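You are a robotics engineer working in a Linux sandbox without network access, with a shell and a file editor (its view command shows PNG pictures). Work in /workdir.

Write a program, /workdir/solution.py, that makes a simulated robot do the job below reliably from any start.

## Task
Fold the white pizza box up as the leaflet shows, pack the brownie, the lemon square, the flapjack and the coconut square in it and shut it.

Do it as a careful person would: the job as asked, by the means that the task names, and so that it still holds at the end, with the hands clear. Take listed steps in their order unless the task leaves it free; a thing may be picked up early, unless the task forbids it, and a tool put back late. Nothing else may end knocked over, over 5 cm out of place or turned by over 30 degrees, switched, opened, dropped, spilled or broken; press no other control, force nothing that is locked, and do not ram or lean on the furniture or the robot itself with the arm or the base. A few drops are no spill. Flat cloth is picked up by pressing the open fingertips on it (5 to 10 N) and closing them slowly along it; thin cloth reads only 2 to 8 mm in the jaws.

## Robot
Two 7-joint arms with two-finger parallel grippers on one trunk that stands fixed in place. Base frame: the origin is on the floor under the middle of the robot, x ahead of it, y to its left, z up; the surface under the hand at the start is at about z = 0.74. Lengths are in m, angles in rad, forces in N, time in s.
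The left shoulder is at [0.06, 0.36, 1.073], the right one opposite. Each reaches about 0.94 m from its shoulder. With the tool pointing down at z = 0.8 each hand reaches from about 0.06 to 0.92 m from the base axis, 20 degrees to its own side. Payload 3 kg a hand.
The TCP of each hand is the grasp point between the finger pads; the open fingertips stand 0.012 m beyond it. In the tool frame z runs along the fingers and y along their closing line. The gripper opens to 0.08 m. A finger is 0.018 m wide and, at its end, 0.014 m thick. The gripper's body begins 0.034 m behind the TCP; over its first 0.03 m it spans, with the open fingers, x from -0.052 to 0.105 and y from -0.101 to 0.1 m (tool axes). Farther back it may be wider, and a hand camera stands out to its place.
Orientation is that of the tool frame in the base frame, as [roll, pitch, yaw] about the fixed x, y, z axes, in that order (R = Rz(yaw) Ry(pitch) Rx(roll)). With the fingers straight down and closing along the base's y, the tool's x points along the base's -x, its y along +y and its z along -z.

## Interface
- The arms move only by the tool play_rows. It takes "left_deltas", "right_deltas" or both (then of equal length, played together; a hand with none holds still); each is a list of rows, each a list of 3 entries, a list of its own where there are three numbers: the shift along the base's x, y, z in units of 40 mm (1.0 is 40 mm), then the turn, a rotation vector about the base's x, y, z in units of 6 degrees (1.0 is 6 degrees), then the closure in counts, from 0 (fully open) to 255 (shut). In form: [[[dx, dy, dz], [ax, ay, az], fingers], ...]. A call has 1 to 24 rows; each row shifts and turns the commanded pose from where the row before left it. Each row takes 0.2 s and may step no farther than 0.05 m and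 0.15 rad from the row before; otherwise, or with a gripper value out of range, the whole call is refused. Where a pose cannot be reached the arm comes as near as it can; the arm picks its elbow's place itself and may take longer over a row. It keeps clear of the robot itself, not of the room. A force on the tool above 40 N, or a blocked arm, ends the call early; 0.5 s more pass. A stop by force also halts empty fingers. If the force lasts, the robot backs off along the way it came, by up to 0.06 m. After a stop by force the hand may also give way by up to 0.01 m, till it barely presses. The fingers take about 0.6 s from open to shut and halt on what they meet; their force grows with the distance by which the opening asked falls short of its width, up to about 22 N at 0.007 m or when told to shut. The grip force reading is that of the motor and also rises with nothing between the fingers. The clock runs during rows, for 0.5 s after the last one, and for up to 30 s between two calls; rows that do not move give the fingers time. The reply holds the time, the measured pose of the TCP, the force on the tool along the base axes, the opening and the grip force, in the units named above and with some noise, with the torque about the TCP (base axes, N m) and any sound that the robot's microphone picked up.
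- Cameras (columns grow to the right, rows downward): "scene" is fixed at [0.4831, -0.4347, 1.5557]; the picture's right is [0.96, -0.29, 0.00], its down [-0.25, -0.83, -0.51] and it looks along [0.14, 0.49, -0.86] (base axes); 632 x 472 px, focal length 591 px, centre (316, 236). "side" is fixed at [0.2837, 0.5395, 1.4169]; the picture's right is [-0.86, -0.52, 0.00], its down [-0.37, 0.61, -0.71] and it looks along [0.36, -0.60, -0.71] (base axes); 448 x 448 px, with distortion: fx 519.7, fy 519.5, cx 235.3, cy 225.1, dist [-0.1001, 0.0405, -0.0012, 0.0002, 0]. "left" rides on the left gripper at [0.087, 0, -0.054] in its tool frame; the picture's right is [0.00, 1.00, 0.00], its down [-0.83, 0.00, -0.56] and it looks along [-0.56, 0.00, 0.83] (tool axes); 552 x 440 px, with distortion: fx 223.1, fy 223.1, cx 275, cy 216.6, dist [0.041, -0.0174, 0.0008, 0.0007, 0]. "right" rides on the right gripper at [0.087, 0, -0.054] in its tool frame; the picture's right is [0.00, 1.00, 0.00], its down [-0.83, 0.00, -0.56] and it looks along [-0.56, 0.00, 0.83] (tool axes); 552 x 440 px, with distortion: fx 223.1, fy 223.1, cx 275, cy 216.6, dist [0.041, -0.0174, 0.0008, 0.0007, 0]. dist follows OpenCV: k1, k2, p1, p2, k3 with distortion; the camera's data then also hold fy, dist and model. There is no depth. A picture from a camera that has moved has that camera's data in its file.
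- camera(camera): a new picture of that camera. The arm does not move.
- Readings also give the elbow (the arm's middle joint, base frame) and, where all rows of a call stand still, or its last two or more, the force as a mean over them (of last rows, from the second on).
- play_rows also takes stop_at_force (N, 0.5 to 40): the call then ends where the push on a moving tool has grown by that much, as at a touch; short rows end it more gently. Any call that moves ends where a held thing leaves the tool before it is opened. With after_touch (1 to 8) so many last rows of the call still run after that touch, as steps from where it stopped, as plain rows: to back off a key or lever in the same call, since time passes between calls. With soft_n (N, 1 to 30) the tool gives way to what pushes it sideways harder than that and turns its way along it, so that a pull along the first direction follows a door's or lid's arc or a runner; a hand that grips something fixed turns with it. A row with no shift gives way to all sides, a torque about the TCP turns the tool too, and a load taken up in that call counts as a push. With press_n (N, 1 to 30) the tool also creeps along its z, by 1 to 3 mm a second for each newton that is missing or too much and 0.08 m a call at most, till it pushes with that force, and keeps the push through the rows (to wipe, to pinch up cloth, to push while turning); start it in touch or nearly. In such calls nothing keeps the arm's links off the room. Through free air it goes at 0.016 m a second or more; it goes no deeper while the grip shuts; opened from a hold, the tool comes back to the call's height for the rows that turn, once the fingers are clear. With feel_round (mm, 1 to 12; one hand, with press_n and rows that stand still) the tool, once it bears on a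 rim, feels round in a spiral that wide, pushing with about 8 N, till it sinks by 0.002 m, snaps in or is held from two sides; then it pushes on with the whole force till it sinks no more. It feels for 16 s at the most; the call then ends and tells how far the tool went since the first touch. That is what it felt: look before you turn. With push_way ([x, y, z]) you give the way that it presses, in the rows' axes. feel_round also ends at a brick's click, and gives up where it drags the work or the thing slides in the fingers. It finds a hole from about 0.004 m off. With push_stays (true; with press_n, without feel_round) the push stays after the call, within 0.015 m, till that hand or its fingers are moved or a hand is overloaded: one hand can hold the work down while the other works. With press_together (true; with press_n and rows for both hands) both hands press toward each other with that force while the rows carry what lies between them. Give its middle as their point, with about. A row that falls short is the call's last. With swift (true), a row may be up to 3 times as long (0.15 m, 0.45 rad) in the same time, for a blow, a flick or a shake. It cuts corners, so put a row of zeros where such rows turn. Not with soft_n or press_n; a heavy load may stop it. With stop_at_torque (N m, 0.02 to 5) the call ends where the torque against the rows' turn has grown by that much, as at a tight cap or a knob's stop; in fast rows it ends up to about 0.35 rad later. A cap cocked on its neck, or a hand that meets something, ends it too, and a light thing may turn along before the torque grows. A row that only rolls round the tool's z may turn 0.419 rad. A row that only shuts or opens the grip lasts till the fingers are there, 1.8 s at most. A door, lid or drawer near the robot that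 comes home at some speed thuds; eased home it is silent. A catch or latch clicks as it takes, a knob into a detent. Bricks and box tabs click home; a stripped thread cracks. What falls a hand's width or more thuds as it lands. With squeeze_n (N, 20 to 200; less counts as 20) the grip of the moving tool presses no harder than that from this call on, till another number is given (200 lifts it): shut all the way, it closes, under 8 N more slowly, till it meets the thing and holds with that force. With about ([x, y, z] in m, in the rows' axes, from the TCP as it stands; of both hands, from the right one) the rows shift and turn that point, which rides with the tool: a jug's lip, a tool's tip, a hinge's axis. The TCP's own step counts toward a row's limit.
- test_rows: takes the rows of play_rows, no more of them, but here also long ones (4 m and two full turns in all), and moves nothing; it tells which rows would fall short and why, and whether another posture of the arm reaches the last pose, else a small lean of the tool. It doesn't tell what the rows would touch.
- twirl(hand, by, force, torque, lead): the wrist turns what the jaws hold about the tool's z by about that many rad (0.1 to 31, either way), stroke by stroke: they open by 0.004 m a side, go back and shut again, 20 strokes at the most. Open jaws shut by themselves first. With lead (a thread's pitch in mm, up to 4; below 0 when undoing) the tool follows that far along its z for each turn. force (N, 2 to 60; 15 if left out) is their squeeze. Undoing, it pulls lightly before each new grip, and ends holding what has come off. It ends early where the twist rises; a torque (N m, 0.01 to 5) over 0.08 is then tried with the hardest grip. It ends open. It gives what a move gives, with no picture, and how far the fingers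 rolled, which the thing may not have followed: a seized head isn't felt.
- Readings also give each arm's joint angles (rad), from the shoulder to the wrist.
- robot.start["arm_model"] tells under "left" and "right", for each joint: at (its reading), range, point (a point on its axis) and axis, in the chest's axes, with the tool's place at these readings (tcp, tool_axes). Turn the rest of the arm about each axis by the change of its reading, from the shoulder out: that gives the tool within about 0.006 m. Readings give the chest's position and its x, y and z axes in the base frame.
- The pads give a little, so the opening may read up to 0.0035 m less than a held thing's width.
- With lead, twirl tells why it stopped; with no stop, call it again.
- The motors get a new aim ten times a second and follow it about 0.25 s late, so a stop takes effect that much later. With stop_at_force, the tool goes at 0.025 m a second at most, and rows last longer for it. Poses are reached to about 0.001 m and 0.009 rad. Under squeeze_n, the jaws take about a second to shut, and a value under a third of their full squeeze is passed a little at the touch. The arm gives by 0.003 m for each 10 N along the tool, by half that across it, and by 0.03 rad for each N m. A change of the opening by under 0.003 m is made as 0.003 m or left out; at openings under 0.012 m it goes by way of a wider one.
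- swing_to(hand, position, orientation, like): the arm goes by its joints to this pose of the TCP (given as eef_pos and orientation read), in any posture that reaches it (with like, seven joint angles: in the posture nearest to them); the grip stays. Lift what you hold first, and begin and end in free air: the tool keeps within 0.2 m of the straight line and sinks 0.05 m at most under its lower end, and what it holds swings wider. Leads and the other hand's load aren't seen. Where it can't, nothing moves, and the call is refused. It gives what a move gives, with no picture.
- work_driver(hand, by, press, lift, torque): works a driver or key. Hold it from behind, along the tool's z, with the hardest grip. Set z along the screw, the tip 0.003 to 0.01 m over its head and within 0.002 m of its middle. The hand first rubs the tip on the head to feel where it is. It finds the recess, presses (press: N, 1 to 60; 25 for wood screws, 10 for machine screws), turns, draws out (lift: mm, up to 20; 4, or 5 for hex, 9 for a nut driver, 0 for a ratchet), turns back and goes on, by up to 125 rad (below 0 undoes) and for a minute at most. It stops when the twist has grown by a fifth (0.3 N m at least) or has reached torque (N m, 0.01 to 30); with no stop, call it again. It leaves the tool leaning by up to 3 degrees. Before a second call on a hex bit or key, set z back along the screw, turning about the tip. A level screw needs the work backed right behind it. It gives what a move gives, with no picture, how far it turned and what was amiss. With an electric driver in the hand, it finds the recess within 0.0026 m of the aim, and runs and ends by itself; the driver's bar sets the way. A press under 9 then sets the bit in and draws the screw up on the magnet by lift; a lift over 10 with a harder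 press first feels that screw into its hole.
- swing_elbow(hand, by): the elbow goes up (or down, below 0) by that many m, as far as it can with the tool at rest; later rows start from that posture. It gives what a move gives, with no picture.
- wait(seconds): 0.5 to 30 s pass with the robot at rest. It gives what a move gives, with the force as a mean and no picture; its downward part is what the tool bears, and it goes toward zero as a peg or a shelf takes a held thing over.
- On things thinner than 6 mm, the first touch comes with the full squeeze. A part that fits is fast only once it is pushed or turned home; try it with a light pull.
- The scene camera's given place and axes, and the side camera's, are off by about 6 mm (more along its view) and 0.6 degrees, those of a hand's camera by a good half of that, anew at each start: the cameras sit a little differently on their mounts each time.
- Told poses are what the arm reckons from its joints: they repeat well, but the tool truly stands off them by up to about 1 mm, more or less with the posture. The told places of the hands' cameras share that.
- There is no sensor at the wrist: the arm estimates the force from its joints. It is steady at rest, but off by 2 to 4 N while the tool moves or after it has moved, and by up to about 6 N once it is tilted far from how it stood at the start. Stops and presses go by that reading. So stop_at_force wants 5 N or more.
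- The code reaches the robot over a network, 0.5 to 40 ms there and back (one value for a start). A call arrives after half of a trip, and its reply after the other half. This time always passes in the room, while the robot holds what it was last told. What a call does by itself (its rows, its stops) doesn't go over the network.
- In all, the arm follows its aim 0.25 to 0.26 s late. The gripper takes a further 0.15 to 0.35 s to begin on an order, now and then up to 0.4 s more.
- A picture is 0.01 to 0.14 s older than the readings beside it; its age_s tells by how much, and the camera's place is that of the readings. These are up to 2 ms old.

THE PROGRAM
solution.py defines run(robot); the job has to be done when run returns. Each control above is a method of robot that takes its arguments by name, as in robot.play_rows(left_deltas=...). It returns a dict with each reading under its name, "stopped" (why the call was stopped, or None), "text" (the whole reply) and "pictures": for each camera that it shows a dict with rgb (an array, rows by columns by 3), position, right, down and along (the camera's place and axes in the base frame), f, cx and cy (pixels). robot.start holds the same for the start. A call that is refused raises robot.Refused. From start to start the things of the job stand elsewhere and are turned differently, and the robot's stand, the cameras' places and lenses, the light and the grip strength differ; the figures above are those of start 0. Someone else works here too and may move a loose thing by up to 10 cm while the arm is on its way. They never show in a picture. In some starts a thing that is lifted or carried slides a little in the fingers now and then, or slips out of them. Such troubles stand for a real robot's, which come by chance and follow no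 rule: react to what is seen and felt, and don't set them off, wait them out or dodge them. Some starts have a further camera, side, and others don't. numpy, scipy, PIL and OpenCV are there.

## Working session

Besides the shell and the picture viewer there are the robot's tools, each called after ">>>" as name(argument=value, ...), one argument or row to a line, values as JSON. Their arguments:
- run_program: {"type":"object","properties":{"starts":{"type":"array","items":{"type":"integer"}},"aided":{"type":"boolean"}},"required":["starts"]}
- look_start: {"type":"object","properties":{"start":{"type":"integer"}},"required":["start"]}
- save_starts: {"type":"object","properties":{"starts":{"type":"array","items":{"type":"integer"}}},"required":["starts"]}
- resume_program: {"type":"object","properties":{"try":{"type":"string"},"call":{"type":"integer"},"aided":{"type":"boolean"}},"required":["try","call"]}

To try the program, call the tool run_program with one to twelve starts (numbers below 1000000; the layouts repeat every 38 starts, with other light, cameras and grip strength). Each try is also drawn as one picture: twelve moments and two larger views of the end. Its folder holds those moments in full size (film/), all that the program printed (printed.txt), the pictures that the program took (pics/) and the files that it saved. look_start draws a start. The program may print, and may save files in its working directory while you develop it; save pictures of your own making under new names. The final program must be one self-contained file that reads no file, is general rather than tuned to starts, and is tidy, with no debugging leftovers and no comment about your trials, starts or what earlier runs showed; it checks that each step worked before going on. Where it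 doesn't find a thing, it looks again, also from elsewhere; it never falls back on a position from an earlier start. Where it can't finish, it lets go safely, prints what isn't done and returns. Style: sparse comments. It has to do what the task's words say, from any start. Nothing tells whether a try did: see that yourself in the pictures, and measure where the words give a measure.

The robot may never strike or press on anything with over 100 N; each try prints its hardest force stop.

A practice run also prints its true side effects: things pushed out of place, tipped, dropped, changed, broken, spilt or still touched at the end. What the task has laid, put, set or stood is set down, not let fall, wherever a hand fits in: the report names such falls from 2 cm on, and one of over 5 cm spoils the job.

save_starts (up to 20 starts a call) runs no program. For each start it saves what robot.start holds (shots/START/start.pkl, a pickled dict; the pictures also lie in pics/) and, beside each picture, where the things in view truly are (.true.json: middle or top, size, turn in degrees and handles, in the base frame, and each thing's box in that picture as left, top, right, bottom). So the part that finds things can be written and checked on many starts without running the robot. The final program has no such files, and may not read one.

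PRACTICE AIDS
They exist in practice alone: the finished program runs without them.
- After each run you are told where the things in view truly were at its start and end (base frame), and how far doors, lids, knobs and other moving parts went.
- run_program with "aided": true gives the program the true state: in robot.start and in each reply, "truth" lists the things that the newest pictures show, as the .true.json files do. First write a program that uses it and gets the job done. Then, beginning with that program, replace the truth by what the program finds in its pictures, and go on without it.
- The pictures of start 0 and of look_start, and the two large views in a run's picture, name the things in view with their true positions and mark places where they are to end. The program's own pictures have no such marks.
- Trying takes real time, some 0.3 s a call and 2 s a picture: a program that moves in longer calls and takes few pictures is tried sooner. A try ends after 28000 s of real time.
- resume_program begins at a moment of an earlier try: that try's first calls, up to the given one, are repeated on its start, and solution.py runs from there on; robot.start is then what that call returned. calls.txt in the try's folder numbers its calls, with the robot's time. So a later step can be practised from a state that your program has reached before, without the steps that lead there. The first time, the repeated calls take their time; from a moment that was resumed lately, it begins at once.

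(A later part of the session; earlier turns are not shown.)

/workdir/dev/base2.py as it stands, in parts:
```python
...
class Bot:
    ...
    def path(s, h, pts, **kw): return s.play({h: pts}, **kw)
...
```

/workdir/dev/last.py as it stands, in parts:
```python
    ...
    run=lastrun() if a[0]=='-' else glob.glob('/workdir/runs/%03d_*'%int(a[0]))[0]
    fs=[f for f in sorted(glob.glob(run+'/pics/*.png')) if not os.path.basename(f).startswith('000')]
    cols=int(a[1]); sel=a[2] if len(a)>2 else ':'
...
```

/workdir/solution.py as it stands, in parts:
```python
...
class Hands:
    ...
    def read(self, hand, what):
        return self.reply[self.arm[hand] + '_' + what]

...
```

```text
truly, at the start (base frame, m): white pizza box middle [0.687, 0.015, 0.741], turned -168.0 degrees; brownie middle [0.896, 0.127, 0.759], turned -95.0 degrees; white pizza box inside top [0.687, 0.013, 0.743], turned -168.0 degrees; lemon square middle [0.89, 0.046, 0.759], turned -92.0 degrees; flapjack middle [0.885, -0.036, 0.759], turned -97.0 degrees; coconut square middle [0.879, -0.118, 0.759], turned -93.0 degrees; blue lolly stick middle [0.663, 0.327, 0.797], turned -90.0 degrees; orange lolly stick middle [0.663, 0.403, 0.797], turned -90.0 degrees; purple lolly stick middle [0.738, 0.327, 0.797], turned -90.0 degrees; yellow lolly stick middle [0.738, 0.403, 0.797], turned -90.0 degrees; stick holder middle [0.738, 0.365, 0.769], turned -90.0 degrees; green lolly stick middle [0.813, 0.327, 0.797], turned -90.0 degrees; red lolly stick middle [0.813, 0.403, 0.797], turned -90.0 degrees; white pizza box right lid wing middle [0.637, -0.22, 0.741], turned to 0.0 degrees (shut 90.0, open 0.0); white pizza box inner wall middle [0.653, 0.176, 0.741], turned to 0.0 degrees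 (shut 90.0, open 0.0); white pizza box wall top middle [0.659, 0.15, 0.741], turned to -0.0 degrees (shut 90.0, open 0.0)
truly, at the end (base frame, m): white pizza box middle [0.621, -0.002, 0.741], turned -180.0 degrees; brownie middle [0.635, -0.053, 0.754], turned 180.0 degrees; white pizza box inside top [0.621, -0.004, 0.743], turned -180.0 degrees; lemon square middle [0.579, -0.021, 0.754], turned 90.0 degrees; flapjack middle [0.605, 0.047, 0.754], turned 180.0 degrees; coconut square middle [0.658, 0.021, 0.754], turned -90.0 degrees; white pizza box wall top middle [0.62, 0.081, 0.79], turned to 77.1 degrees (shut 90.0, open 0.0); white pizza box right front ear middle [0.568, 0.081, 0.766], turned to 89.6 degrees (shut 90.0, open 0.0); white pizza box lid flap middle [0.62, 0.073, 0.772], turned to 88.3 degrees (shut 90.0, open 0.0); white pizza box inner wall middle [0.62, 0.078, 0.767], turned to 101.8 degrees (shut 90.0, open 0.0); white pizza box front wall middle [0.62, 0.085, 0.766], turned to 89.6 degrees (shut 90.0, open 0.0); white pizza box lid middle [0.621, -0.009, 0.791], turned to 91.3 degrees (shut 90.0, open 0.0); white pizza box right back ear middle [0.566, -0.084, 0.766], turned to 92.4 degrees (shut 90.0, open 0.0); white pizza box right lid wing middle [0.543, -0.006, 0.772], turned to 89.4 degrees (shut 90.0, open 0.0); white pizza box back wall middle [0.621, -0.09, 0.766], turned to 87.9 degrees (shut 90.0, open 0.0); white pizza box right side middle [0.539, -0.002, 0.766], turned to 89.0 degrees (shut 90.0, open 0.0)
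truly, parts that move: white pizza box right lid wing turns from 90 (shut) to 0 (open) degrees: 0 at the start, -0.1 to 172 on the way, 89.4 at the end; white pizza box inner wall turns from 90 (shut) to 0 (open) degrees: 0 at the start, 0 to 138.5 on the way, 101.8 at the end; white pizza box wall top turns from 90 (shut) to 0 (open) degrees: -0 at the start, -0 to 79 on the way, 77.1 at the end; white pizza box lid flap turns from 90 (shut) to 0 (open) degrees: 0 at the start, -0.1 to 112.6 on the way, 88.3 at the end; white pizza box front wall turns from 90 (shut) to 0 (open) degrees: -0 at the start, -0.1 to 90.7 on the way, 89.6 at the end; white pizza box lid turns from 90 (shut) to 0 (open) degrees: 0 at the start, -22.1 to 91.3 on the way, 91.3 at the end; white pizza box back wall turns from 90 (shut) to 0 (open) degrees: -0 at the start, -13.9 to 90.7 on the way, 87.9 at the end; white pizza box left lid wing turns from 90 (shut) to 0 (open) degrees: 0 at the start, -0.1 to 170 on the way, 93.6 at the end

start 231: the program ran to its end; ended at 668 s after 402 calls; force stops 0; side effects: none; picture: runs/093_start231/film.png
truly, at the start (base frame, m): white pizza box middle [0.629, -0.181, 0.742], turned 172.0 degrees; brownie middle [0.816, -0.06, 0.759], turned -87.0 degrees; white pizza box inside top [0.629, -0.183, 0.743], turned 172.0 degrees; lemon square middle [0.823, -0.142, 0.759], turned -83.0 degrees; flapjack middle [0.83, -0.224, 0.759], turned -88.0 degrees; coconut square middle [0.836, -0.305, 0.759], turned -85.0 degrees; white pizza box right back ear middle [0.51, -0.276, 0.742], turned to -0.0 degrees (shut 90.0, open 0.0); white pizza box right lid wing middle [0.505, -0.386, 0.741], turned to 0.0 degrees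 (shut 90.0, open 0.0); white pizza box right side middle [0.524, -0.167, 0.742], turned to -0.0 degrees (shut 90.0, open 0.0); white pizza box back wall middle [0.614, -0.291, 0.742], turned to -0.1 degrees (shut 90.0, open 0.0); white pizza box lid middle [0.6, -0.395, 0.741], turned to 0.1 degrees (shut 90.0, open 0.0); blue lolly stick middle [0.613, 0.227, 0.797], turned -90.0 degrees; white pizza box right front ear middle [0.539, -0.056, 0.742], turned to 0.0 degrees (shut 90.0, open 0.0); white pizza box inner wall middle [0.651, -0.017, 0.742], turned to 0.0 degrees (shut 90.0, open 0.0); purple lolly stick middle [0.688, 0.227, 0.797], turned -90.0 degrees; white pizza box wall top middle [0.647, -0.044, 0.742], turned to 0.0 degrees (shut 90.0, open 0.0)
truly, at the end (base frame, m): white pizza box middle [0.56, -0.09, 0.741], turned -180.0 degrees; brownie middle [0.574, -0.139, 0.754], turned 0.0 degrees; white pizza box inside top [0.56, -0.092, 0.743], turned -180.0 degrees; lemon square middle [0.517, -0.108, 0.754], turned -90.0 degrees; flapjack middle [0.541, -0.049, 0.754], turned 0.0 degrees; coconut square middle [0.601, -0.065, 0.754], turned -90.0 degrees; white pizza box wall top middle [0.56, -0.007, 0.79], turned to 82.6 degrees (shut 90.0, open 0.0); white pizza box right front ear middle [0.507, -0.007, 0.766], turned to 89.6 degrees (shut 90.0, open 0.0); white pizza box lid flap middle [0.56, -0.015, 0.772], turned to 88.3 degrees (shut 90.0, open 0.0); white pizza box inner wall middle [0.56, -0.01, 0.767], turned to 96.5 degrees (shut 90.0, open 0.0); white pizza box front wall middle [0.56, -0.003, 0.766], turned to 89.4 degrees (shut 90.0, open 0.0); white pizza box lid middle [0.56, -0.097, 0.79], turned to 91.3 degrees (shut 90.0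, open 0.0); white pizza box right back ear middle [0.506, -0.173, 0.766], turned to 90.5 degrees (shut 90.0, open 0.0); white pizza box right lid wing middle [0.483, -0.094, 0.772], turned to 89.8 degrees (shut 90.0, open 0.0); white pizza box back wall middle [0.561, -0.177, 0.766], turned to 88.0 degrees (shut 90.0, open 0.0); white pizza box right side middle [0.478, -0.091, 0.766], turned to 89.0 degrees (shut 90.0, open 0.0)
truly, parts that move: white pizza box right back ear turns from 90 (shut) to 0 (open) degrees: -0 at the start, -0 to 165 on the way, 90.5 at the end; white pizza box right lid wing turns from 90 (shut) to 0 (open) degrees: 0 at the start, -0.1 to 171.1 on the way, 89.8 at the end; white pizza box right side turns from 90 (shut) to 0 (open) degrees: -0 at the start, -0.1 to 92 on the way, 89 at the end; white pizza box back wall turns from 90 (shut) to 0 (open) degrees: -0.1 at the start, -16.5 to 90.6 on the way, 88 at the end; white pizza box lid turns from 90 (shut) to 0 (open) degrees: 0.1 at the start, -17.1 to 91.3 on the way, 91.3 at the end; white pizza box right front ear turns from 90 (shut) to 0 (open) degrees: 0 at the start, 0 to 162.5 on the way, 89.6 at the end; white pizza box inner wall turns from 90 (shut) to 0 (open) degrees: 0 at the start, 0 to 108.7 on the way, 96.5 at the end; white pizza box wall top turns from 90 (shut) to 0 (open) degrees: 0 at the start, 0 to 87.3 on the way, 82.6 at the end

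start 232: the program ran to its end; ended at 648 s after 431 calls; force stops 0; side effects: none; picture: runs/093_start232/film.png
truly, at the start (base frame, m): white pizza box middle [0.633, 0.098, 0.741], turned 148.0 degrees; brownie middle [0.84, 0.051, 0.759], turned -90.0 degrees; white pizza box inside top [0.632, 0.097, 0.743], turned 148.0 degrees; lemon square middle [0.842, -0.03, 0.759], turned -86.0 degrees; flapjack middle [0.844, -0.112, 0.759], turned -92.0 degrees; coconut square middle [0.847, -0.194, 0.759], turned -88.0 degrees; white pizza box left lid wing middle [0.596, -0.138, 0.741], turned to 0.0 degrees (shut 90.0, open 0.0); white pizza box lid flap middle [0.463, -0.169, 0.741], turned to 0.0 degrees (shut 90.0, open 0.0); blue lolly stick middle [0.613, 0.327, 0.797], turned -90.0 degrees; white pizza box right side middle [0.544, 0.155, 0.741], turned to 0.0 degrees (shut 90.0, open 0.0); white pizza box lid middle [0.517, -0.084, 0.741], turned to -0.0 degrees (shut 90.0, open 0.0); white pizza box left back ear middle [0.663, -0.051, 0.741], turned to 0.0 degrees (shut 90.0, open 0.0); white pizza box right back ear middle [0.485, 0.062, 0.741], turned to 0.0 degrees (shut 90.0, open 0.0); white pizza box right front ear middle [0.605, 0.25, 0.741], turned to -0.0 degrees (shut 90.0, open 0.0); purple lolly stick middle [0.688, 0.327, 0.797], turned -90.0 degrees; orange lolly stick middle [0.613, 0.403, 0.797], turned -90.0 degrees
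truly, at the end (base frame, m): white pizza box middle [0.588, -0.015, 0.741], turned -180.0 degrees; brownie middle [0.603, -0.066, 0.754], turned -180.0 degrees; white pizza box inside top [0.588, -0.017, 0.743], turned -180.0 degrees; lemon square middle [0.544, -0.032, 0.754], turned -90.0 degrees; flapjack middle [0.568, 0.026, 0.754], turned 1.0 degrees; coconut square middle [0.629, 0.006, 0.754], turned -90.0 degrees; white pizza box wall top middle [0.587, 0.068, 0.79], turned to 79.4 degrees (shut 90.0, open 0.0); white pizza box right front ear middle [0.535, 0.068, 0.766], turned to 89.6 degrees (shut 90.0, open 0.0); white pizza box lid flap middle [0.587, 0.06, 0.772], turned to 88.4 degrees (shut 90.0, open 0.0); white pizza box inner wall middle [0.587, 0.064, 0.767], turned to 99.6 degrees (shut 90.0, open 0.0); white pizza box front wall middle [0.587, 0.071, 0.766], turned to 89.5 degrees (shut 90.0, open 0.0); white pizza box lid middle [0.588, -0.022, 0.79], turned to 91.2 degrees (shut 90.0, open 0.0); white pizza box right back ear middle [0.533, -0.098, 0.766], turned to 92.0 degrees (shut 90.0, open 0.0); white pizza box right lid wing middle [0.51, -0.019, 0.772], turned to 89.5 degrees (shut 90.0, open 0.0); white pizza box back wall middle [0.588, -0.103, 0.766], turned to 88.0 degrees (shut 90.0, open 0.0); white pizza box right side middle [0.506, -0.016, 0.766], turned to 89.0 degrees (shut 90.0, open 0.0)
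truly, parts that move: white pizza box left lid wing turns from 90 (shut) to 0 (open) degrees: 0 at the start, -0.3 to 171.3 on the way, 94.2 at the end; white pizza box lid flap turns from 90 (shut) to 0 (open) degrees: 0 at the start, -0.1 to 112.9 on the way, 88.4 at the end; white pizza box right side turns from 90 (shut) to 0 (open) degrees: 0 at the start, -0.3 to 92 on the way, 89 at the end; white pizza box lid turns from 90 (shut) to 0 (open) degrees: -0 at the start, -21.3 to 91.2 on the way, 91.2 at the end; white pizza box left back ear turns from 90 (shut) to 0 (open) degrees: 0 at the start, -0.1 to 164.6 on the way, 92.2 at the end; white pizza box right back ear turns from 90 (shut) to 0 (open) degrees: 0 at the start, 0 to 166.2 on the way, 92 at the end; white pizza box right front ear turns from 90 (shut) to 0 (open) degrees: -0 at the start, -0 to 161.8 on the way, 89.6 at the end; white pizza box wall top turns from 90 (shut) to 0 (open) degrees: -0 at the start, -0 to 81.9 on the way, 79.4 at the end

start 233: the program ran to its end; ended at 650 s after 411 calls; force stops 0; side effects: none; picture: runs/093_start233/film.png
truly, at the start (base frame, m): white pizza box middle [0.642, -0.058, 0.742], turned -177.0 degrees; brownie middle [0.805, 0.115, 0.759], turned -84.0 degrees; white pizza box inside top [0.642, -0.06, 0.743], turned -177.0 degrees; lemon square middle [0.815, 0.034, 0.759], turned -81.0 degrees; flapjack middle [0.825, -0.048, 0.759], turned -86.0 degrees; coconut square middle [0.836, -0.129, 0.759], turned -82.0 degrees; blue lolly stick middle [0.613, 0.327, 0.797], turned -90.0 degrees; purple lolly stick middle [0.688, 0.327, 0.797], turned -90.0 degrees; green lolly stick middle [0.763, 0.327, 0.797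], turned -90.0 degrees; white pizza box lid middle [0.653, -0.274, 0.741], turned to 0.1 degrees (shut 90.0, open 0.0); white pizza box right lid wing middle [0.558, -0.282, 0.741], turned to 0.0 degrees (shut 90.0, open 0.0); white pizza box inner wall middle [0.633, 0.107, 0.742], turned to 0.0 degrees (shut 90.0, open 0.0); white pizza box back wall middle [0.648, -0.169, 0.742], turned to -0.1 degrees (shut 90.0, open 0.0); white pizza box wall top middle [0.635, 0.08, 0.742], turned to 0.0 degrees (shut 90.0, open 0.0); white pizza box right back ear middle [0.542, -0.174, 0.742], turned to -0.0 degrees (shut 90.0, open 0.0); white pizza box lid flap middle [0.658, -0.375, 0.741], turned to -0.0 degrees (shut 90.0, open 0.0)
truly, at the end (base frame, m): white pizza box middle [0.562, -0.008, 0.741], turned 178.0 degrees; brownie middle [0.574, -0.057, 0.754], turned 178.0 degrees; white pizza box inside top [0.562, -0.01, 0.743], turned 178.0 degrees; lemon square middle [0.52, -0.024, 0.754], turned -92.0 degrees; flapjack middle [0.546, 0.035, 0.754], turned -2.0 degrees; coconut square middle [0.608, 0.013, 0.754], turned -92.0 degrees; white pizza box wall top middle [0.565, 0.075, 0.79], turned to 78.7 degrees (shut 90.0, open 0.0); white pizza box right front ear middle [0.512, 0.076, 0.766], turned to 89.6 degrees (shut 90.0, open 0.0); white pizza box lid flap middle [0.564, 0.067, 0.772], turned to 88.4 degrees (shut 90.0, open 0.0); white pizza box inner wall middle [0.565, 0.071, 0.767], turned to 100.3 degrees (shut 90.0, open 0.0); white pizza box front wall middle [0.565, 0.078, 0.766], turned to 89.5 degrees (shut 90.0, open 0.0); white pizza box lid middle [0.562, -0.015, 0.791], turned to 91.2 degrees (shut 90.0, open 0.0); white pizza box right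 back ear middle [0.505, -0.089, 0.766], turned to 91.5 degrees (shut 90.0, open 0.0); white pizza box right lid wing middle [0.485, -0.009, 0.772], turned to 89.8 degrees (shut 90.0, open 0.0); white pizza box back wall middle [0.56, -0.096, 0.766], turned to 88.0 degrees (shut 90.0, open 0.0); white pizza box right side middle [0.48, -0.006, 0.766], turned to 89.0 degrees (shut 90.0, open 0.0)
truly, parts that move: white pizza box lid turns from 90 (shut) to 0 (open) degrees: 0.1 at the start, -12.8 to 91.2 on the way, 91.2 at the end; white pizza box right lid wing turns from 90 (shut) to 0 (open) degrees: 0 at the start, -0.1 to 168 on the way, 89.8 at the end; white pizza box inner wall turns from 90 (shut) to 0 (open) degrees: 0 at the start, 0 to 133.5 on the way, 100.3 at the end; white pizza box back wall turns from 90 (shut) to 0 (open) degrees: -0.1 at the start, -13.9 to 90.6 on the way, 88 at the end; white pizza box wall top turns from 90 (shut) to 0 (open) degrees: 0 at the start, 0 to 80.4 on the way, 78.7 at the end; white pizza box right back ear turns from 90 (shut) to 0 (open) degrees: -0 at the start, -0 to 167.2 on the way, 91.5 at the end; white pizza box lid flap turns from 90 (shut) to 0 (open) degrees: -0 at the start, -0.1 to 109.9 on the way, 88.4 at the end; white pizza box front wall turns from 90 (shut) to 0 (open) degrees: 0 at the start, -0.1 to 90.7 on the way, 89.5 at the end

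start 234: the program ran to its end; ended at 712 s after 457 calls; force stops 0; side effects: none; picture: runs/093_start234/film.png
truly, at the start (base frame, m): white pizza box middle [0.642, -0.022, 0.742], turned -167.0 degrees; brownie middle [0.826, 0.032, 0.759], turned -87.0 degrees; white pizza box inside top [0.643, -0.024, 0.743], turned -167.0 degrees; lemon square middle [0.832, -0.05, 0.759], turned -84.0 degrees; flapjack middle [0.838, -0.131, 0.759], turned -89.0 degrees; coconut square middle [0.845, -0.213, 0.759], turned -85.0 degrees; blue lolly stick middle [0.613, 0.327, 0.797], turned -90.0 degrees; purple lolly stick middle [0.688, 0.327, 0.797], turned -90.0 degrees; orange lolly stick middle [0.613, 0.403, 0.797], turned -90.0 degrees; white pizza box inner wall middle [0.607, 0.139, 0.742], turned to 0.0 degrees (shut 90.0, open 0.0); white pizza box wall top middle [0.612, 0.112, 0.742], turned to 0.0 degrees (shut 90.0, open 0.0); white pizza box right lid wing middle [0.597, -0.257, 0.741], turned to 0.0 degrees (shut 90.0, open 0.0); white pizza box right front ear middle [0.515, 0.064, 0.742], turned to 0.0 degrees (shut 90.0, open 0.0); white pizza box front wall middle [0.618, 0.086, 0.742], turned to 0.0 degrees (shut 90.0, open 0.0); white pizza box right back ear middle [0.563, -0.153, 0.742], turned to -0.0 degrees (shut 90.0, open 0.0); yellow lolly stick middle [0.688, 0.403, 0.797], turned -90.0 degrees
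truly, at the end (base frame, m): white pizza box middle [0.573, -0.058, 0.741], turned -176.0 degrees; brownie middle [0.591, -0.107, 0.754], turned -176.0 degrees; white pizza box inside top [0.573, -0.059, 0.743], turned -176.0 degrees; lemon square middle [0.533, -0.078, 0.754], turned -86.0 degrees; flapjack middle [0.554, -0.017, 0.754], turned 4.0 degrees; coconut square middle [0.614, -0.033, 0.754], turned -86.0 degrees; white pizza box wall top middle [0.568, 0.026, 0.79], turned to 80.3 degrees (shut 90.0, open 0.0); white pizza box right front ear middle [0.515, 0.022, 0.766], turned to 89.6 degrees (shut 90.0, open 0.0); white pizza box lid flap middle [0.568, 0.018, 0.771], turned to 88.9 degrees (shut 90.0, open 0.0); white pizza box inner wall middle [0.568, 0.022, 0.767], turned to 98.7 degrees (shut 90.0, open 0.0); white pizza box front wall middle [0.567, 0.029, 0.766], turned to 89.5 degrees (shut 90.0, open 0.0); white pizza box lid middle [0.574, -0.064, 0.79], turned to 91.0 degrees (shut 90.0, open 0.0); white pizza box right back ear middle [0.524, -0.143, 0.766], turned to 92.5 degrees (shut 90.0, open 0.0); white pizza box right lid wing middle [0.497, -0.066, 0.772], turned to 89.8 degrees (shut 90.0, open 0.0); white pizza box back wall middle [0.579, -0.145, 0.766], turned to 88.6 degrees (shut 90.0, open 0.0); white pizza box right side middle [0.492, -0.063, 0.766], turned to 89.0 degrees (shut 90.0, open 0.0)
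truly, parts that move: white pizza box inner wall turns from 90 (shut) to 0 (open) degrees: 0 at the start, 0 to 130.4 on the way, 98.7 at the end; white pizza box wall top turns from 90 (shut) to 0 (open) degrees: 0 at the start, 0 to 81.5 on the way, 80.3 at the end; white pizza box right lid wing turns from 90 (shut) to 0 (open) degrees: 0 at the start, -0.1 to 172 on the way, 89.8 at the end; white pizza box right front ear turns from 90 (shut) to 0 (open) degrees: 0 at the start, 0 to 161.7 on the way, 89.6 at the end; white pizza box front wall turns from 90 (shut) to 0 (open) degrees: 0 at the start, -0.2 to 90.6 on the way, 89.5 at the end; white pizza box right back ear turns from 90 (shut) to 0 (open) degrees: -0 at the start, -0 to 167.6 on the way, 92.5 at the end; white pizza box lid turns from 90 (shut) to 0 (open) degrees: 0.1 at the start, -17.1 to 91 on the way, 91 at the end; white pizza box lid flap turns from 90 (shut) to 0 (open) degrees: -0 at the start, -0.1 to 111.5 on the way, 88.9 at the end

start 235: the program ran to its end; ended at 618 s after 377 calls; force stops 0; side effects: none; picture: runs/093_start235/film.png
truly, at the start (base frame, m): white pizza box middle [0.578, 0.056, 0.741], turned -175.0 degrees; brownie middle [0.794, 0.142, 0.759], turned -94.0 degrees; white pizza box inside top [0.579, 0.055, 0.743], turned -175.0 degrees; lemon square middle [0.791, 0.061, 0.759], turned -90.0 degrees; flapjack middle [0.788, -0.021, 0.759], turned -95.0 degrees; coconut square middle [0.785, -0.103, 0.759], turned -91.0 degrees; blue lolly stick middle [0.563, 0.327, 0.797], turned -90.0 degrees; orange lolly stick middle [0.563, 0.403, 0.797], turned -90.0 degrees; purple lolly stick middle [0.638, 0.327, 0.797], turned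 -90.0 degrees; yellow lolly stick middle [0.638, 0.403, 0.797], turned -90.0 degrees; stick holder middle [0.638, 0.365, 0.769], turned -90.0 degrees; green lolly stick middle [0.713, 0.327, 0.797], turned -90.0 degrees; white pizza box inner wall middle [0.563, 0.221, 0.741], turned to 0.0 degrees (shut 90.0, open 0.0); white pizza box wall top middle [0.566, 0.194, 0.741], turned to -0.0 degrees (shut 90.0, open 0.0); red lolly stick middle [0.713, 0.403, 0.797], turned -90.0 degrees; white pizza box front wall middle [0.568, 0.167, 0.741], turned to -0.0 degrees (shut 90.0, open 0.0)
truly, at the end (base frame, m): white pizza box middle [0.529, 0.006, 0.741], turned -176.0 degrees; brownie middle [0.546, -0.041, 0.754], turned -176.0 degrees; white pizza box inside top [0.529, 0.004, 0.743], turned -176.0 degrees; lemon square middle [0.489, -0.015, 0.754], turned -86.0 degrees; flapjack middle [0.509, 0.046, 0.754], turned 4.0 degrees; coconut square middle [0.569, 0.033, 0.754], turned -86.0 degrees; white pizza box wall top middle [0.523, 0.089, 0.79], turned to 85.2 degrees (shut 90.0, open 0.0); white pizza box right front ear middle [0.471, 0.085, 0.766], turned to 89.6 degrees (shut 90.0, open 0.0); white pizza box lid flap middle [0.524, 0.081, 0.772], turned to 88.3 degrees (shut 90.0, open 0.0); white pizza box front wall middle [0.523, 0.092, 0.766], turned to 89.4 degrees (shut 90.0, open 0.0); white pizza box inner wall middle [0.524, 0.085, 0.766], turned to 94.0 degrees (shut 90.0, open 0.0); white pizza box lid middle [0.529, -0.001, 0.791], turned to 91.3 degrees (shut 90.0, open 0.0); white pizza box right back ear middle [0.479, -0.081, 0.766], turned to 89.4 degrees (shut 90.0, open 0.0); white pizza box back wall middle [0.534, -0.082, 0.766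], turned to 87.9 degrees (shut 90.0, open 0.0); white pizza box right lid wing middle [0.452, -0.003, 0.772], turned to 89.5 degrees (shut 90.0, open 0.0); white pizza box right side middle [0.447, 0.0, 0.766], turned to 89.0 degrees (shut 90.0, open 0.0)
truly, parts that move: white pizza box inner wall turns from 90 (shut) to 0 (open) degrees: 0 at the start, 0 to 110.4 on the way, 94 at the end; white pizza box wall top turns from 90 (shut) to 0 (open) degrees: -0 at the start, -0 to 89.7 on the way, 85.2 at the end; white pizza box front wall turns from 90 (shut) to 0 (open) degrees: -0 at the start, -0.1 to 90.5 on the way, 89.4 at the end; white pizza box lid flap turns from 90 (shut) to 0 (open) degrees: 0 at the start, -0.1 to 111.1 on the way, 88.3 at the end; white pizza box lid turns from 90 (shut) to 0 (open) degrees: 0 at the start, -18.7 to 91.3 on the way, 91.3 at the end; white pizza box right lid wing turns from 90 (shut) to 0 (open) degrees: 0 at the start, -0.1 to 172 on the way, 89.5 at the end; white pizza box back wall turns from 90 (shut) to 0 (open) degrees: -0 at the start, -13.7 to 90.7 on the way, 87.9 at the end; white pizza box left lid wing turns from 90 (shut) to 0 (open) degrees: 0 at the start, -0.3 to 172 on the way, 95 at the end
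```

```bash
cd /workdir
for d in runs/093_*; do echo -n "${d##*t}:[$(cat $d/printed.txt | head -3)] "; done
```

```text
224:[] 225:[] 226:[] 227:[] 228:[] 229:[] 230:[] 231:[] 232:[] 233:[] 234:[] 235:[] 
```

>>> run_program(
  starts=[236,237],
)

```text
start 236: the program ran to its end; ended at 674 s after 442 calls; force stops 1, the hardest at 40 N; side effects: none; picture: runs/094_start236/film.png
truly, at the start (base frame, m): white pizza box middle [0.665, 0.03, 0.741], turned 170.0 degrees; brownie middle [0.845, 0.079, 0.759], turned -94.0 degrees; white pizza box inside top [0.665, 0.029, 0.743], turned 170.0 degrees; lemon square middle [0.842, -0.002, 0.759], turned -90.0 degrees; flapjack middle [0.838, -0.084, 0.759], turned -95.0 degrees; coconut square middle [0.835, -0.166, 0.759], turned -92.0 degrees; blue lolly stick middle [0.613, 0.327, 0.797], turned -90.0 degrees; white pizza box lid flap middle [0.611, -0.282, 0.741], turned to 0.0 degrees (shut 90.0, open 0.0); white pizza box right lid wing middle [0.533, -0.17, 0.741], turned to 0.0 degrees (shut 90.0, open 0.0); white pizza box right front ear middle [0.58, 0.159, 0.741], turned to -0.0 degrees (shut 90.0, open 0.0); orange lolly stick middle [0.613, 0.403, 0.797], turned -90.0 degrees; white pizza box lid middle [0.628, -0.183, 0.741], turned to 0.0 degrees (shut 90.0, open 0.0); purple lolly stick middle [0.688, 0.327, 0.797], turned -90.0 degrees; white pizza box right side middle [0.561, 0.048, 0.741], turned to 0.0 degrees (shut 90.0, open 0.0); yellow lolly stick middle [0.688, 0.403, 0.797], turned -90.0 degrees; white pizza box left lid wing middle [0.722, -0.202, 0.741], turned to 0.0 degrees (shut 90.0, open 0.0)
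truly, at the end (base frame, m): white pizza box middle [0.566, 0.004, 0.741], turned 179.0 degrees; brownie middle [0.58, -0.044, 0.754], turned 179.0 degrees; white pizza box inside top [0.566, 0.003, 0.743], turned 179.0 degrees; lemon square middle [0.524, -0.012, 0.754], turned -91.0 degrees; flapjack middle [0.551, 0.045, 0.754], turned -1.0 degrees; coconut square middle [0.61, 0.026, 0.754], turned -91.0 degrees; white pizza box wall top middle [0.567, 0.088, 0.79], turned to 79.5 degrees (shut 90.0, open 0.0); white pizza box right front ear middle [0.515, 0.088, 0.766], turned to 89.6 degrees (shut 90.0, open 0.0); white pizza box lid flap middle [0.567, 0.08, 0.77], turned to 89.6 degrees (shut 90.0, open 0.0); white pizza box inner wall middle [0.567, 0.084, 0.767], turned to 99.5 degrees (shut 90.0, open 0.0); white pizza box front wall middle [0.567, 0.091, 0.766], turned to 89.5 degrees (shut 90.0, open 0.0); white pizza box lid middle [0.566, -0.001, 0.79], turned to 90.5 degrees (shut 90.0, open 0.0); white pizza box right back ear middle [0.511, -0.078, 0.766], turned to 91.4 degrees (shut 90.0, open 0.0); white pizza box right lid wing middle [0.489, 0.003, 0.771], turned to 89.4 degrees (shut 90.0, open 0.0); white pizza box back wall middle [0.566, -0.082, 0.766], turned to 89.4 degrees (shut 90.0, open 0.0); white pizza box right side middle [0.485, 0.005, 0.766], turned to 89.1 degrees (shut 90.0, open 0.0)
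truly, parts that move: white pizza box lid flap turns from 90 (shut) to 0 (open) degrees: 0 at the start, -0.1 to 107.7 on the way, 89.6 at the end; white pizza box right lid wing turns from 90 (shut) to 0 (open) degrees: 0 at the start, -0.1 to 171.3 on the way, 89.4 at the end; white pizza box right front ear turns from 90 (shut) to 0 (open) degrees: -0 at the start, -0 to 162.6 on the way, 89.6 at the end; white pizza box lid turns from 90 (shut) to 0 (open) degrees: 0 at the start, -21.9 to 90.5 on the way, 90.5 at the end; white pizza box right side turns from 90 (shut) to 0 (open) degrees: 0 at the start, 0 to 92 on the way, 89.1 at the end; white pizza box left lid wing turns from 90 (shut) to 0 (open) degrees: 0 at the start, -0.4 to 172 on the way, 94.9 at the end; white pizza box front wall turns from 90 (shut) to 0 (open) degrees: -0 at the start, -0.1 to 90.7 on the way, 89.5 at the end; white pizza box wall top turns from 90 (shut) to 0 (open) degrees: -0 at the start, -0 to 81.4 on the way, 79.5 at the end

start 237: the program ran to its end; ended at 680 s after 413 calls; force stops 0; side effects: none; picture: runs/094_start237/film.png
truly, at the start (base frame, m): white pizza box middle [0.596, -0.155, 0.741], turned 157.0 degrees; brownie middle [0.793, 0.022, 0.759], turned -92.0 degrees; white pizza box inside top [0.595, -0.156, 0.743], turned 157.0 degrees; lemon square middle [0.793, -0.06, 0.759], turned -88.0 degrees; flapjack middle [0.793, -0.142, 0.759], turned -93.0 degrees; coconut square middle [0.793, -0.224, 0.759], turned -89.0 degrees; blue lolly stick middle [0.563, 0.227, 0.797], turned -90.0 degrees; purple lolly stick middle [0.638, 0.227, 0.797], turned -90.0 degrees; green lolly stick middle [0.713, 0.227, 0.797],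 turned -90.0 degrees; orange lolly stick middle [0.563, 0.303, 0.797], turned -90.0 degrees; yellow lolly stick middle [0.638, 0.303, 0.797], turned -90.0 degrees; stick holder middle [0.638, 0.265, 0.769], turned -90.0 degrees; white pizza box right front ear middle [0.541, -0.01, 0.741], turned to -0.0 degrees (shut 90.0, open 0.0); white pizza box inner wall middle [0.659, -0.002, 0.741], turned to 0.0 degrees (shut 90.0, open 0.0); red lolly stick middle [0.713, 0.303, 0.797], turned -90.0 degrees; white pizza box wall top middle [0.649, -0.027, 0.741], turned to -0.0 degrees (shut 90.0, open 0.0)
truly, at the end (base frame, m): white pizza box middle [0.521, -0.091, 0.741], turned 180.0 degrees; brownie middle [0.536, -0.14, 0.754], turned 180.0 degrees; white pizza box inside top [0.521, -0.092, 0.743], turned 180.0 degrees; lemon square middle [0.477, -0.108, 0.754], turned -90.0 degrees; flapjack middle [0.505, -0.051, 0.754], turned 0.0 degrees; coconut square middle [0.562, -0.068, 0.754], turned -91.0 degrees; white pizza box wall top middle [0.521, -0.007, 0.79], turned to 79.4 degrees (shut 90.0, open 0.0); white pizza box right front ear middle [0.469, -0.007, 0.766], turned to 89.6 degrees (shut 90.0, open 0.0); white pizza box lid flap middle [0.521, -0.015, 0.77], turned to 89.5 degrees (shut 90.0, open 0.0); white pizza box inner wall middle [0.521, -0.011, 0.767], turned to 99.6 degrees (shut 90.0, open 0.0); white pizza box front wall middle [0.521, -0.004, 0.766], turned to 89.5 degrees (shut 90.0, open 0.0); white pizza box lid middle [0.521, -0.096, 0.79], turned to 90.5 degrees (shut 90.0, open 0.0); white pizza box right back ear middle [0.466, -0.172, 0.766], turned to 92.9 degrees (shut 90.0, open 0.0); white pizza box back wall middle [0.521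, -0.178, 0.766], turned to 89.4 degrees (shut 90.0, open 0.0); white pizza box right lid wing middle [0.444, -0.093, 0.771], turned to 89.2 degrees (shut 90.0, open 0.0); white pizza box right side middle [0.439, -0.09, 0.766], turned to 89.1 degrees (shut 90.0, open 0.0)
truly, parts that move: white pizza box right front ear turns from 90 (shut) to 0 (open) degrees: -0 at the start, -0 to 162.2 on the way, 89.6 at the end; white pizza box inner wall turns from 90 (shut) to 0 (open) degrees: 0 at the start, 0 to 108.4 on the way, 99.6 at the end; white pizza box wall top turns from 90 (shut) to 0 (open) degrees: -0 at the start, -0 to 98.5 on the way, 79.4 at the end; white pizza box left back ear turns from 90 (shut) to 0 (open) degrees: 0 at the start, -0.1 to 166.5 on the way, 90.3 at the end; white pizza box back wall turns from 90 (shut) to 0 (open) degrees: -0 at the start, -14.8 to 90.7 on the way, 89.4 at the end; white pizza box left lid wing turns from 90 (shut) to 0 (open) degrees: 0 at the start, 0 to 170.5 on the way, 94 at the end; white pizza box lid turns from 90 (shut) to 0 (open) degrees: 0 at the start, -14.3 to 90.5 on the way, 90.5 at the end; white pizza box front wall turns from 90 (shut) to 0 (open) degrees: -0 at the start, -0.1 to 90.5 on the way, 89.5 at the end
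```

```bash
cd /workdir
python3 - <<'EOF'
import glob, os, cv2, numpy as np, json
tiles=[]; out=[]
for d in sorted(glob.glob('runs/09[1-4]_start*'), key=lambda d:int(d.split('start')[1])):
    calls=[l.split()[-1] for l in open(d+'/calls.txt') if l.strip()]
    singles=[i for i,c in enumerate(calls) if c=='camera' and calls[i-1]!='camera' and (i+1>=len(calls) or calls[i+1]!='camera')]
    s=d.split('start')[1]
    out.append(f"{s}:{len(singles)}{'!' if os.path.getsize(d+'/printed.txt') else ''}")
    pics=sorted(glob.glob(d+'/pics/*.png'))
    pics=[p for p in pics if p.endswith(('left.png','right.png'))]
    num=lambda p:int(os.path.basename(p)[:3])
    ns=[num(p) for p in pics]
    last=max(i for i,n in enumerate(ns) if n-1 not in ns and n+1 not in ns)
    im=cv2.imread(pics[last+1])[40:300,0:420] if s not in('201','218') else cv2.imread(pics[last+1])[40:300,132:552]
    im=cv2.resize(im,(168,104),interpolation=cv2.INTER_AREA)
    cv2.putText(im,s,(130,14),0,0.45,(0,255,255),1)
    tiles.append(im)
print('single pictures (20 = four cakes, one grasp each):',' '.join(out))
tiles+=[np.zeros_like(tiles[0])]*(40-len(tiles))
cv2.imwrite('/tmp/all38.png',np.vstack([np.hstack(tiles[i:i+8]) for i in range(0,40,8)]))
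f=sorted(glob.glob('runs/091_start204/film/*.png'))
a,b=cv2.imread(f[0]),cv2.imread(f[-1])
print(a.shape, open('runs/091_start204/pics/000_scene.json').read()[:420].replace('\n','').replace('  ',''))
h,w=a.shape[:2]
crop=lambda im:cv2.resize(im[int(.25*h):int(.65*h),int(.45*w):int(.75*w)],None,fx=2,fy=2,interpolation=cv2.INTER_CUBIC)
cv2.imwrite('/tmp/platter204.png',np.hstack([crop(a),crop(b)]))
EOF
cmp solution.py runs/094_start237/solution.py && echo "solution.py is the tested file"; grep -c -E 'truth|open\(|pickle|\.json' solution.py
```

```text
single pictures (20 = four cakes, one grasp each): 200:20 201:20 202:24 203:20 204:21 205:24 206:22 207:20 208:20 209:20 210:20 211:20 212:20 213:20 214:23 215:20 216:20 217:20 218:24 219:20 220:20 221:20 222:20 223:23 224:20 225:23 226:20 227:20 228:20 229:20 230:20 231:20 232:20 233:20 234:20 235:20 236:20 237:20
(400, 640, 3) {"position": [0.4924, -0.6914, 1.3884], "right": [0.981, -0.1941, 0.0], "down": [-0.1241, -0.6271, -0.769], "along": [0.1493, 0.7543, -0.6393], "f": 471.1, "cx": 316.0, "cy": 236.0, "age_s": 0.073}
solution.py is the tested file
0
```

View /tmp/all38.png

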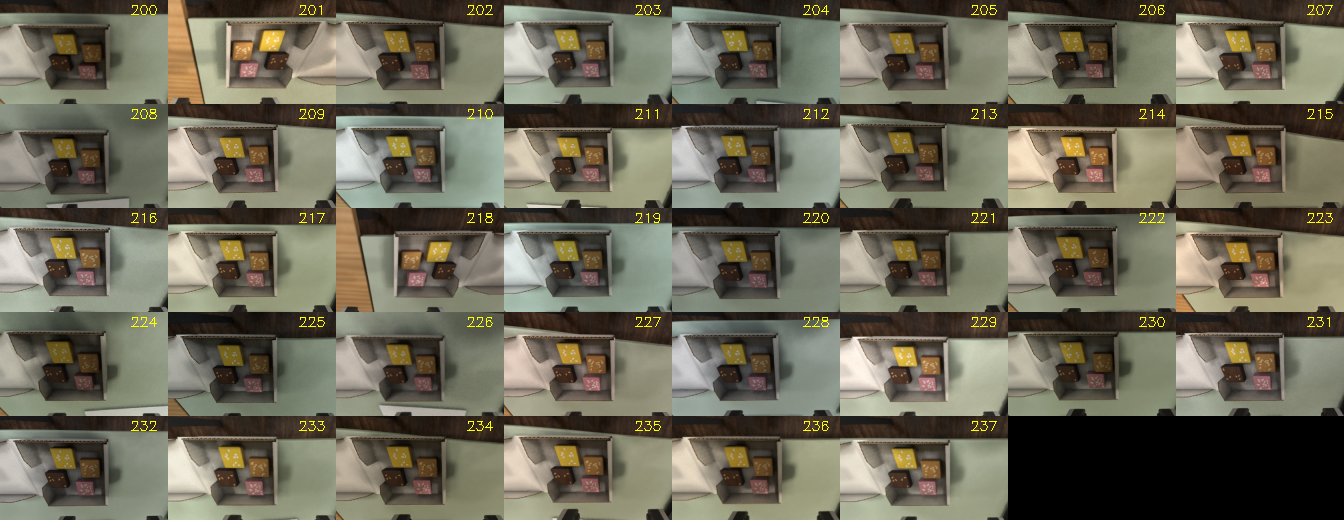

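View /tmp/platter204.png

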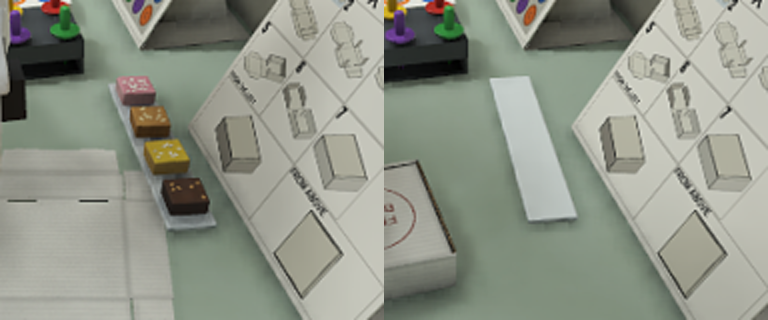

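```bash
cd /workdir && python3 - <<'EOF'
import glob, os, cv2, numpy as np
rows=[]
for s in (200,202,204,205,206,214,218,223,225):
    d=glob.glob(f'runs/09[1-4]_start{s}')[0]
    calls=[l.split()[-1] for l in open(d+'/calls.txt') if l.strip()]
    one=[i for i,c in enumerate(calls) if c=='camera' and calls[i-1]!='camera' and (i+1>=len(calls) or calls[i+1]!='camera')]
    seq=''.join({'camera':'C','wait':'w'}.get(c,'') if i not in one else 'c' for i,c in enumerate(calls) if one[0]<=i<=one[-1])
    import re
    seq=re.sub('w+','G',seq).replace('CC','|')
    print(s,seq)
    if s==200: continue
    pics=[p for p in sorted(glob.glob(d+'/pics/*.png')) if p.endswith(('left.png','right.png'))]
    ns=[int(os.path.basename(p)[:3]) for p in pics]
    singles=[p for p,n in zip(pics,ns) if n-1 not in ns and n+1 not in ns and n>100]
    k=seq.split('|')[0].count('c') if '|' in seq else None
    if k is None:
        parts=seq.split('G'); k=0
        for j,p in enumerate(parts):
            k+=p.count('c')
            if p.count('c')!=(2 if j==0 else 5): break
    sel=singles[max(k-4,0):max(k-4,0)+7]
    t=[cv2.resize(cv2.imread(p)[60:420,76:476],(160,144),interpolation=cv2.INTER_AREA) for p in sel]
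    t+=[np.zeros((144,160,3),np.uint8)]*(7-len(t))
    r=np.hstack(t); cv2.putText(r,f'{s} from #{max(k-4,0)+1}',(3,14),0,0.45,(0,255,255),1); rows.append(r)
cv2.imwrite('/tmp/retries.png',np.vstack(rows))
EOF
```

```text
200 ccGcccccGcccccGcccccGccc
202 ccGcccccGccc|ccGcc||ccGcccccGccc
204 ccGccccccGcccccGcccccGccc
205 ccGcccccGcc||ccGcccccGcccccGccc
206 ccGcccccGcc||cGccccGcccccGccc
214 ccGccccGccccGcccccGcccccGccc
218 ccGccc||ccccccGcccccGcccccGccc
223 ccGccccGccccGcccccGcccccGccc
225 ccGccccGccccGcccccGcccccGccc
```

View /tmp/retries.png

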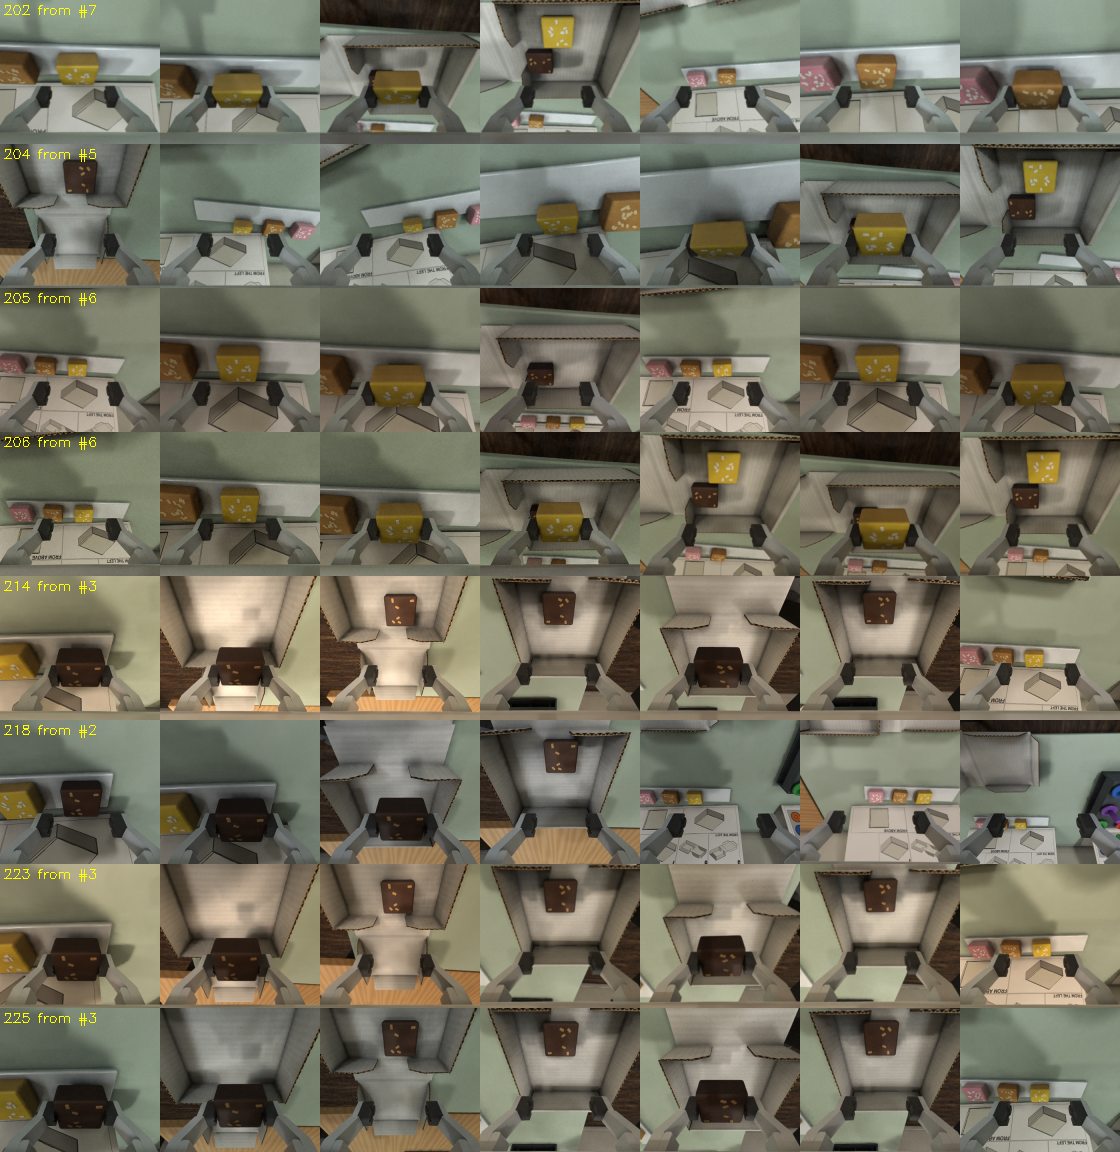

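```bash
cd /workdir
python3 - <<'EOF'
import glob, os, cv2, numpy as np
pics=[p for p in sorted(glob.glob('runs/091_start202/pics/*.png')) if p.endswith(('left.png','right.png'))]
ns=[int(os.path.basename(p)[:3]) for p in pics]
singles=[p for p,n in zip(pics,ns) if n-1 not in ns and n+1 not in ns and n>100]
cv2.imwrite('/tmp/r202.png',np.hstack([cv2.resize(cv2.imread(p)[60:440,76:476],(180,171),interpolation=cv2.INTER_AREA) for p in singles[12:19]]))
EOF
```

```text
(no output)
```

View /tmp/r202.png

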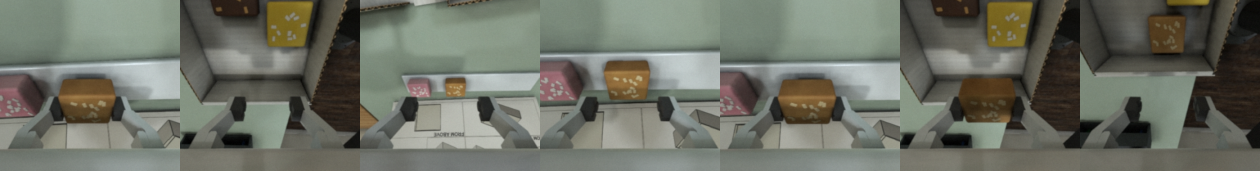

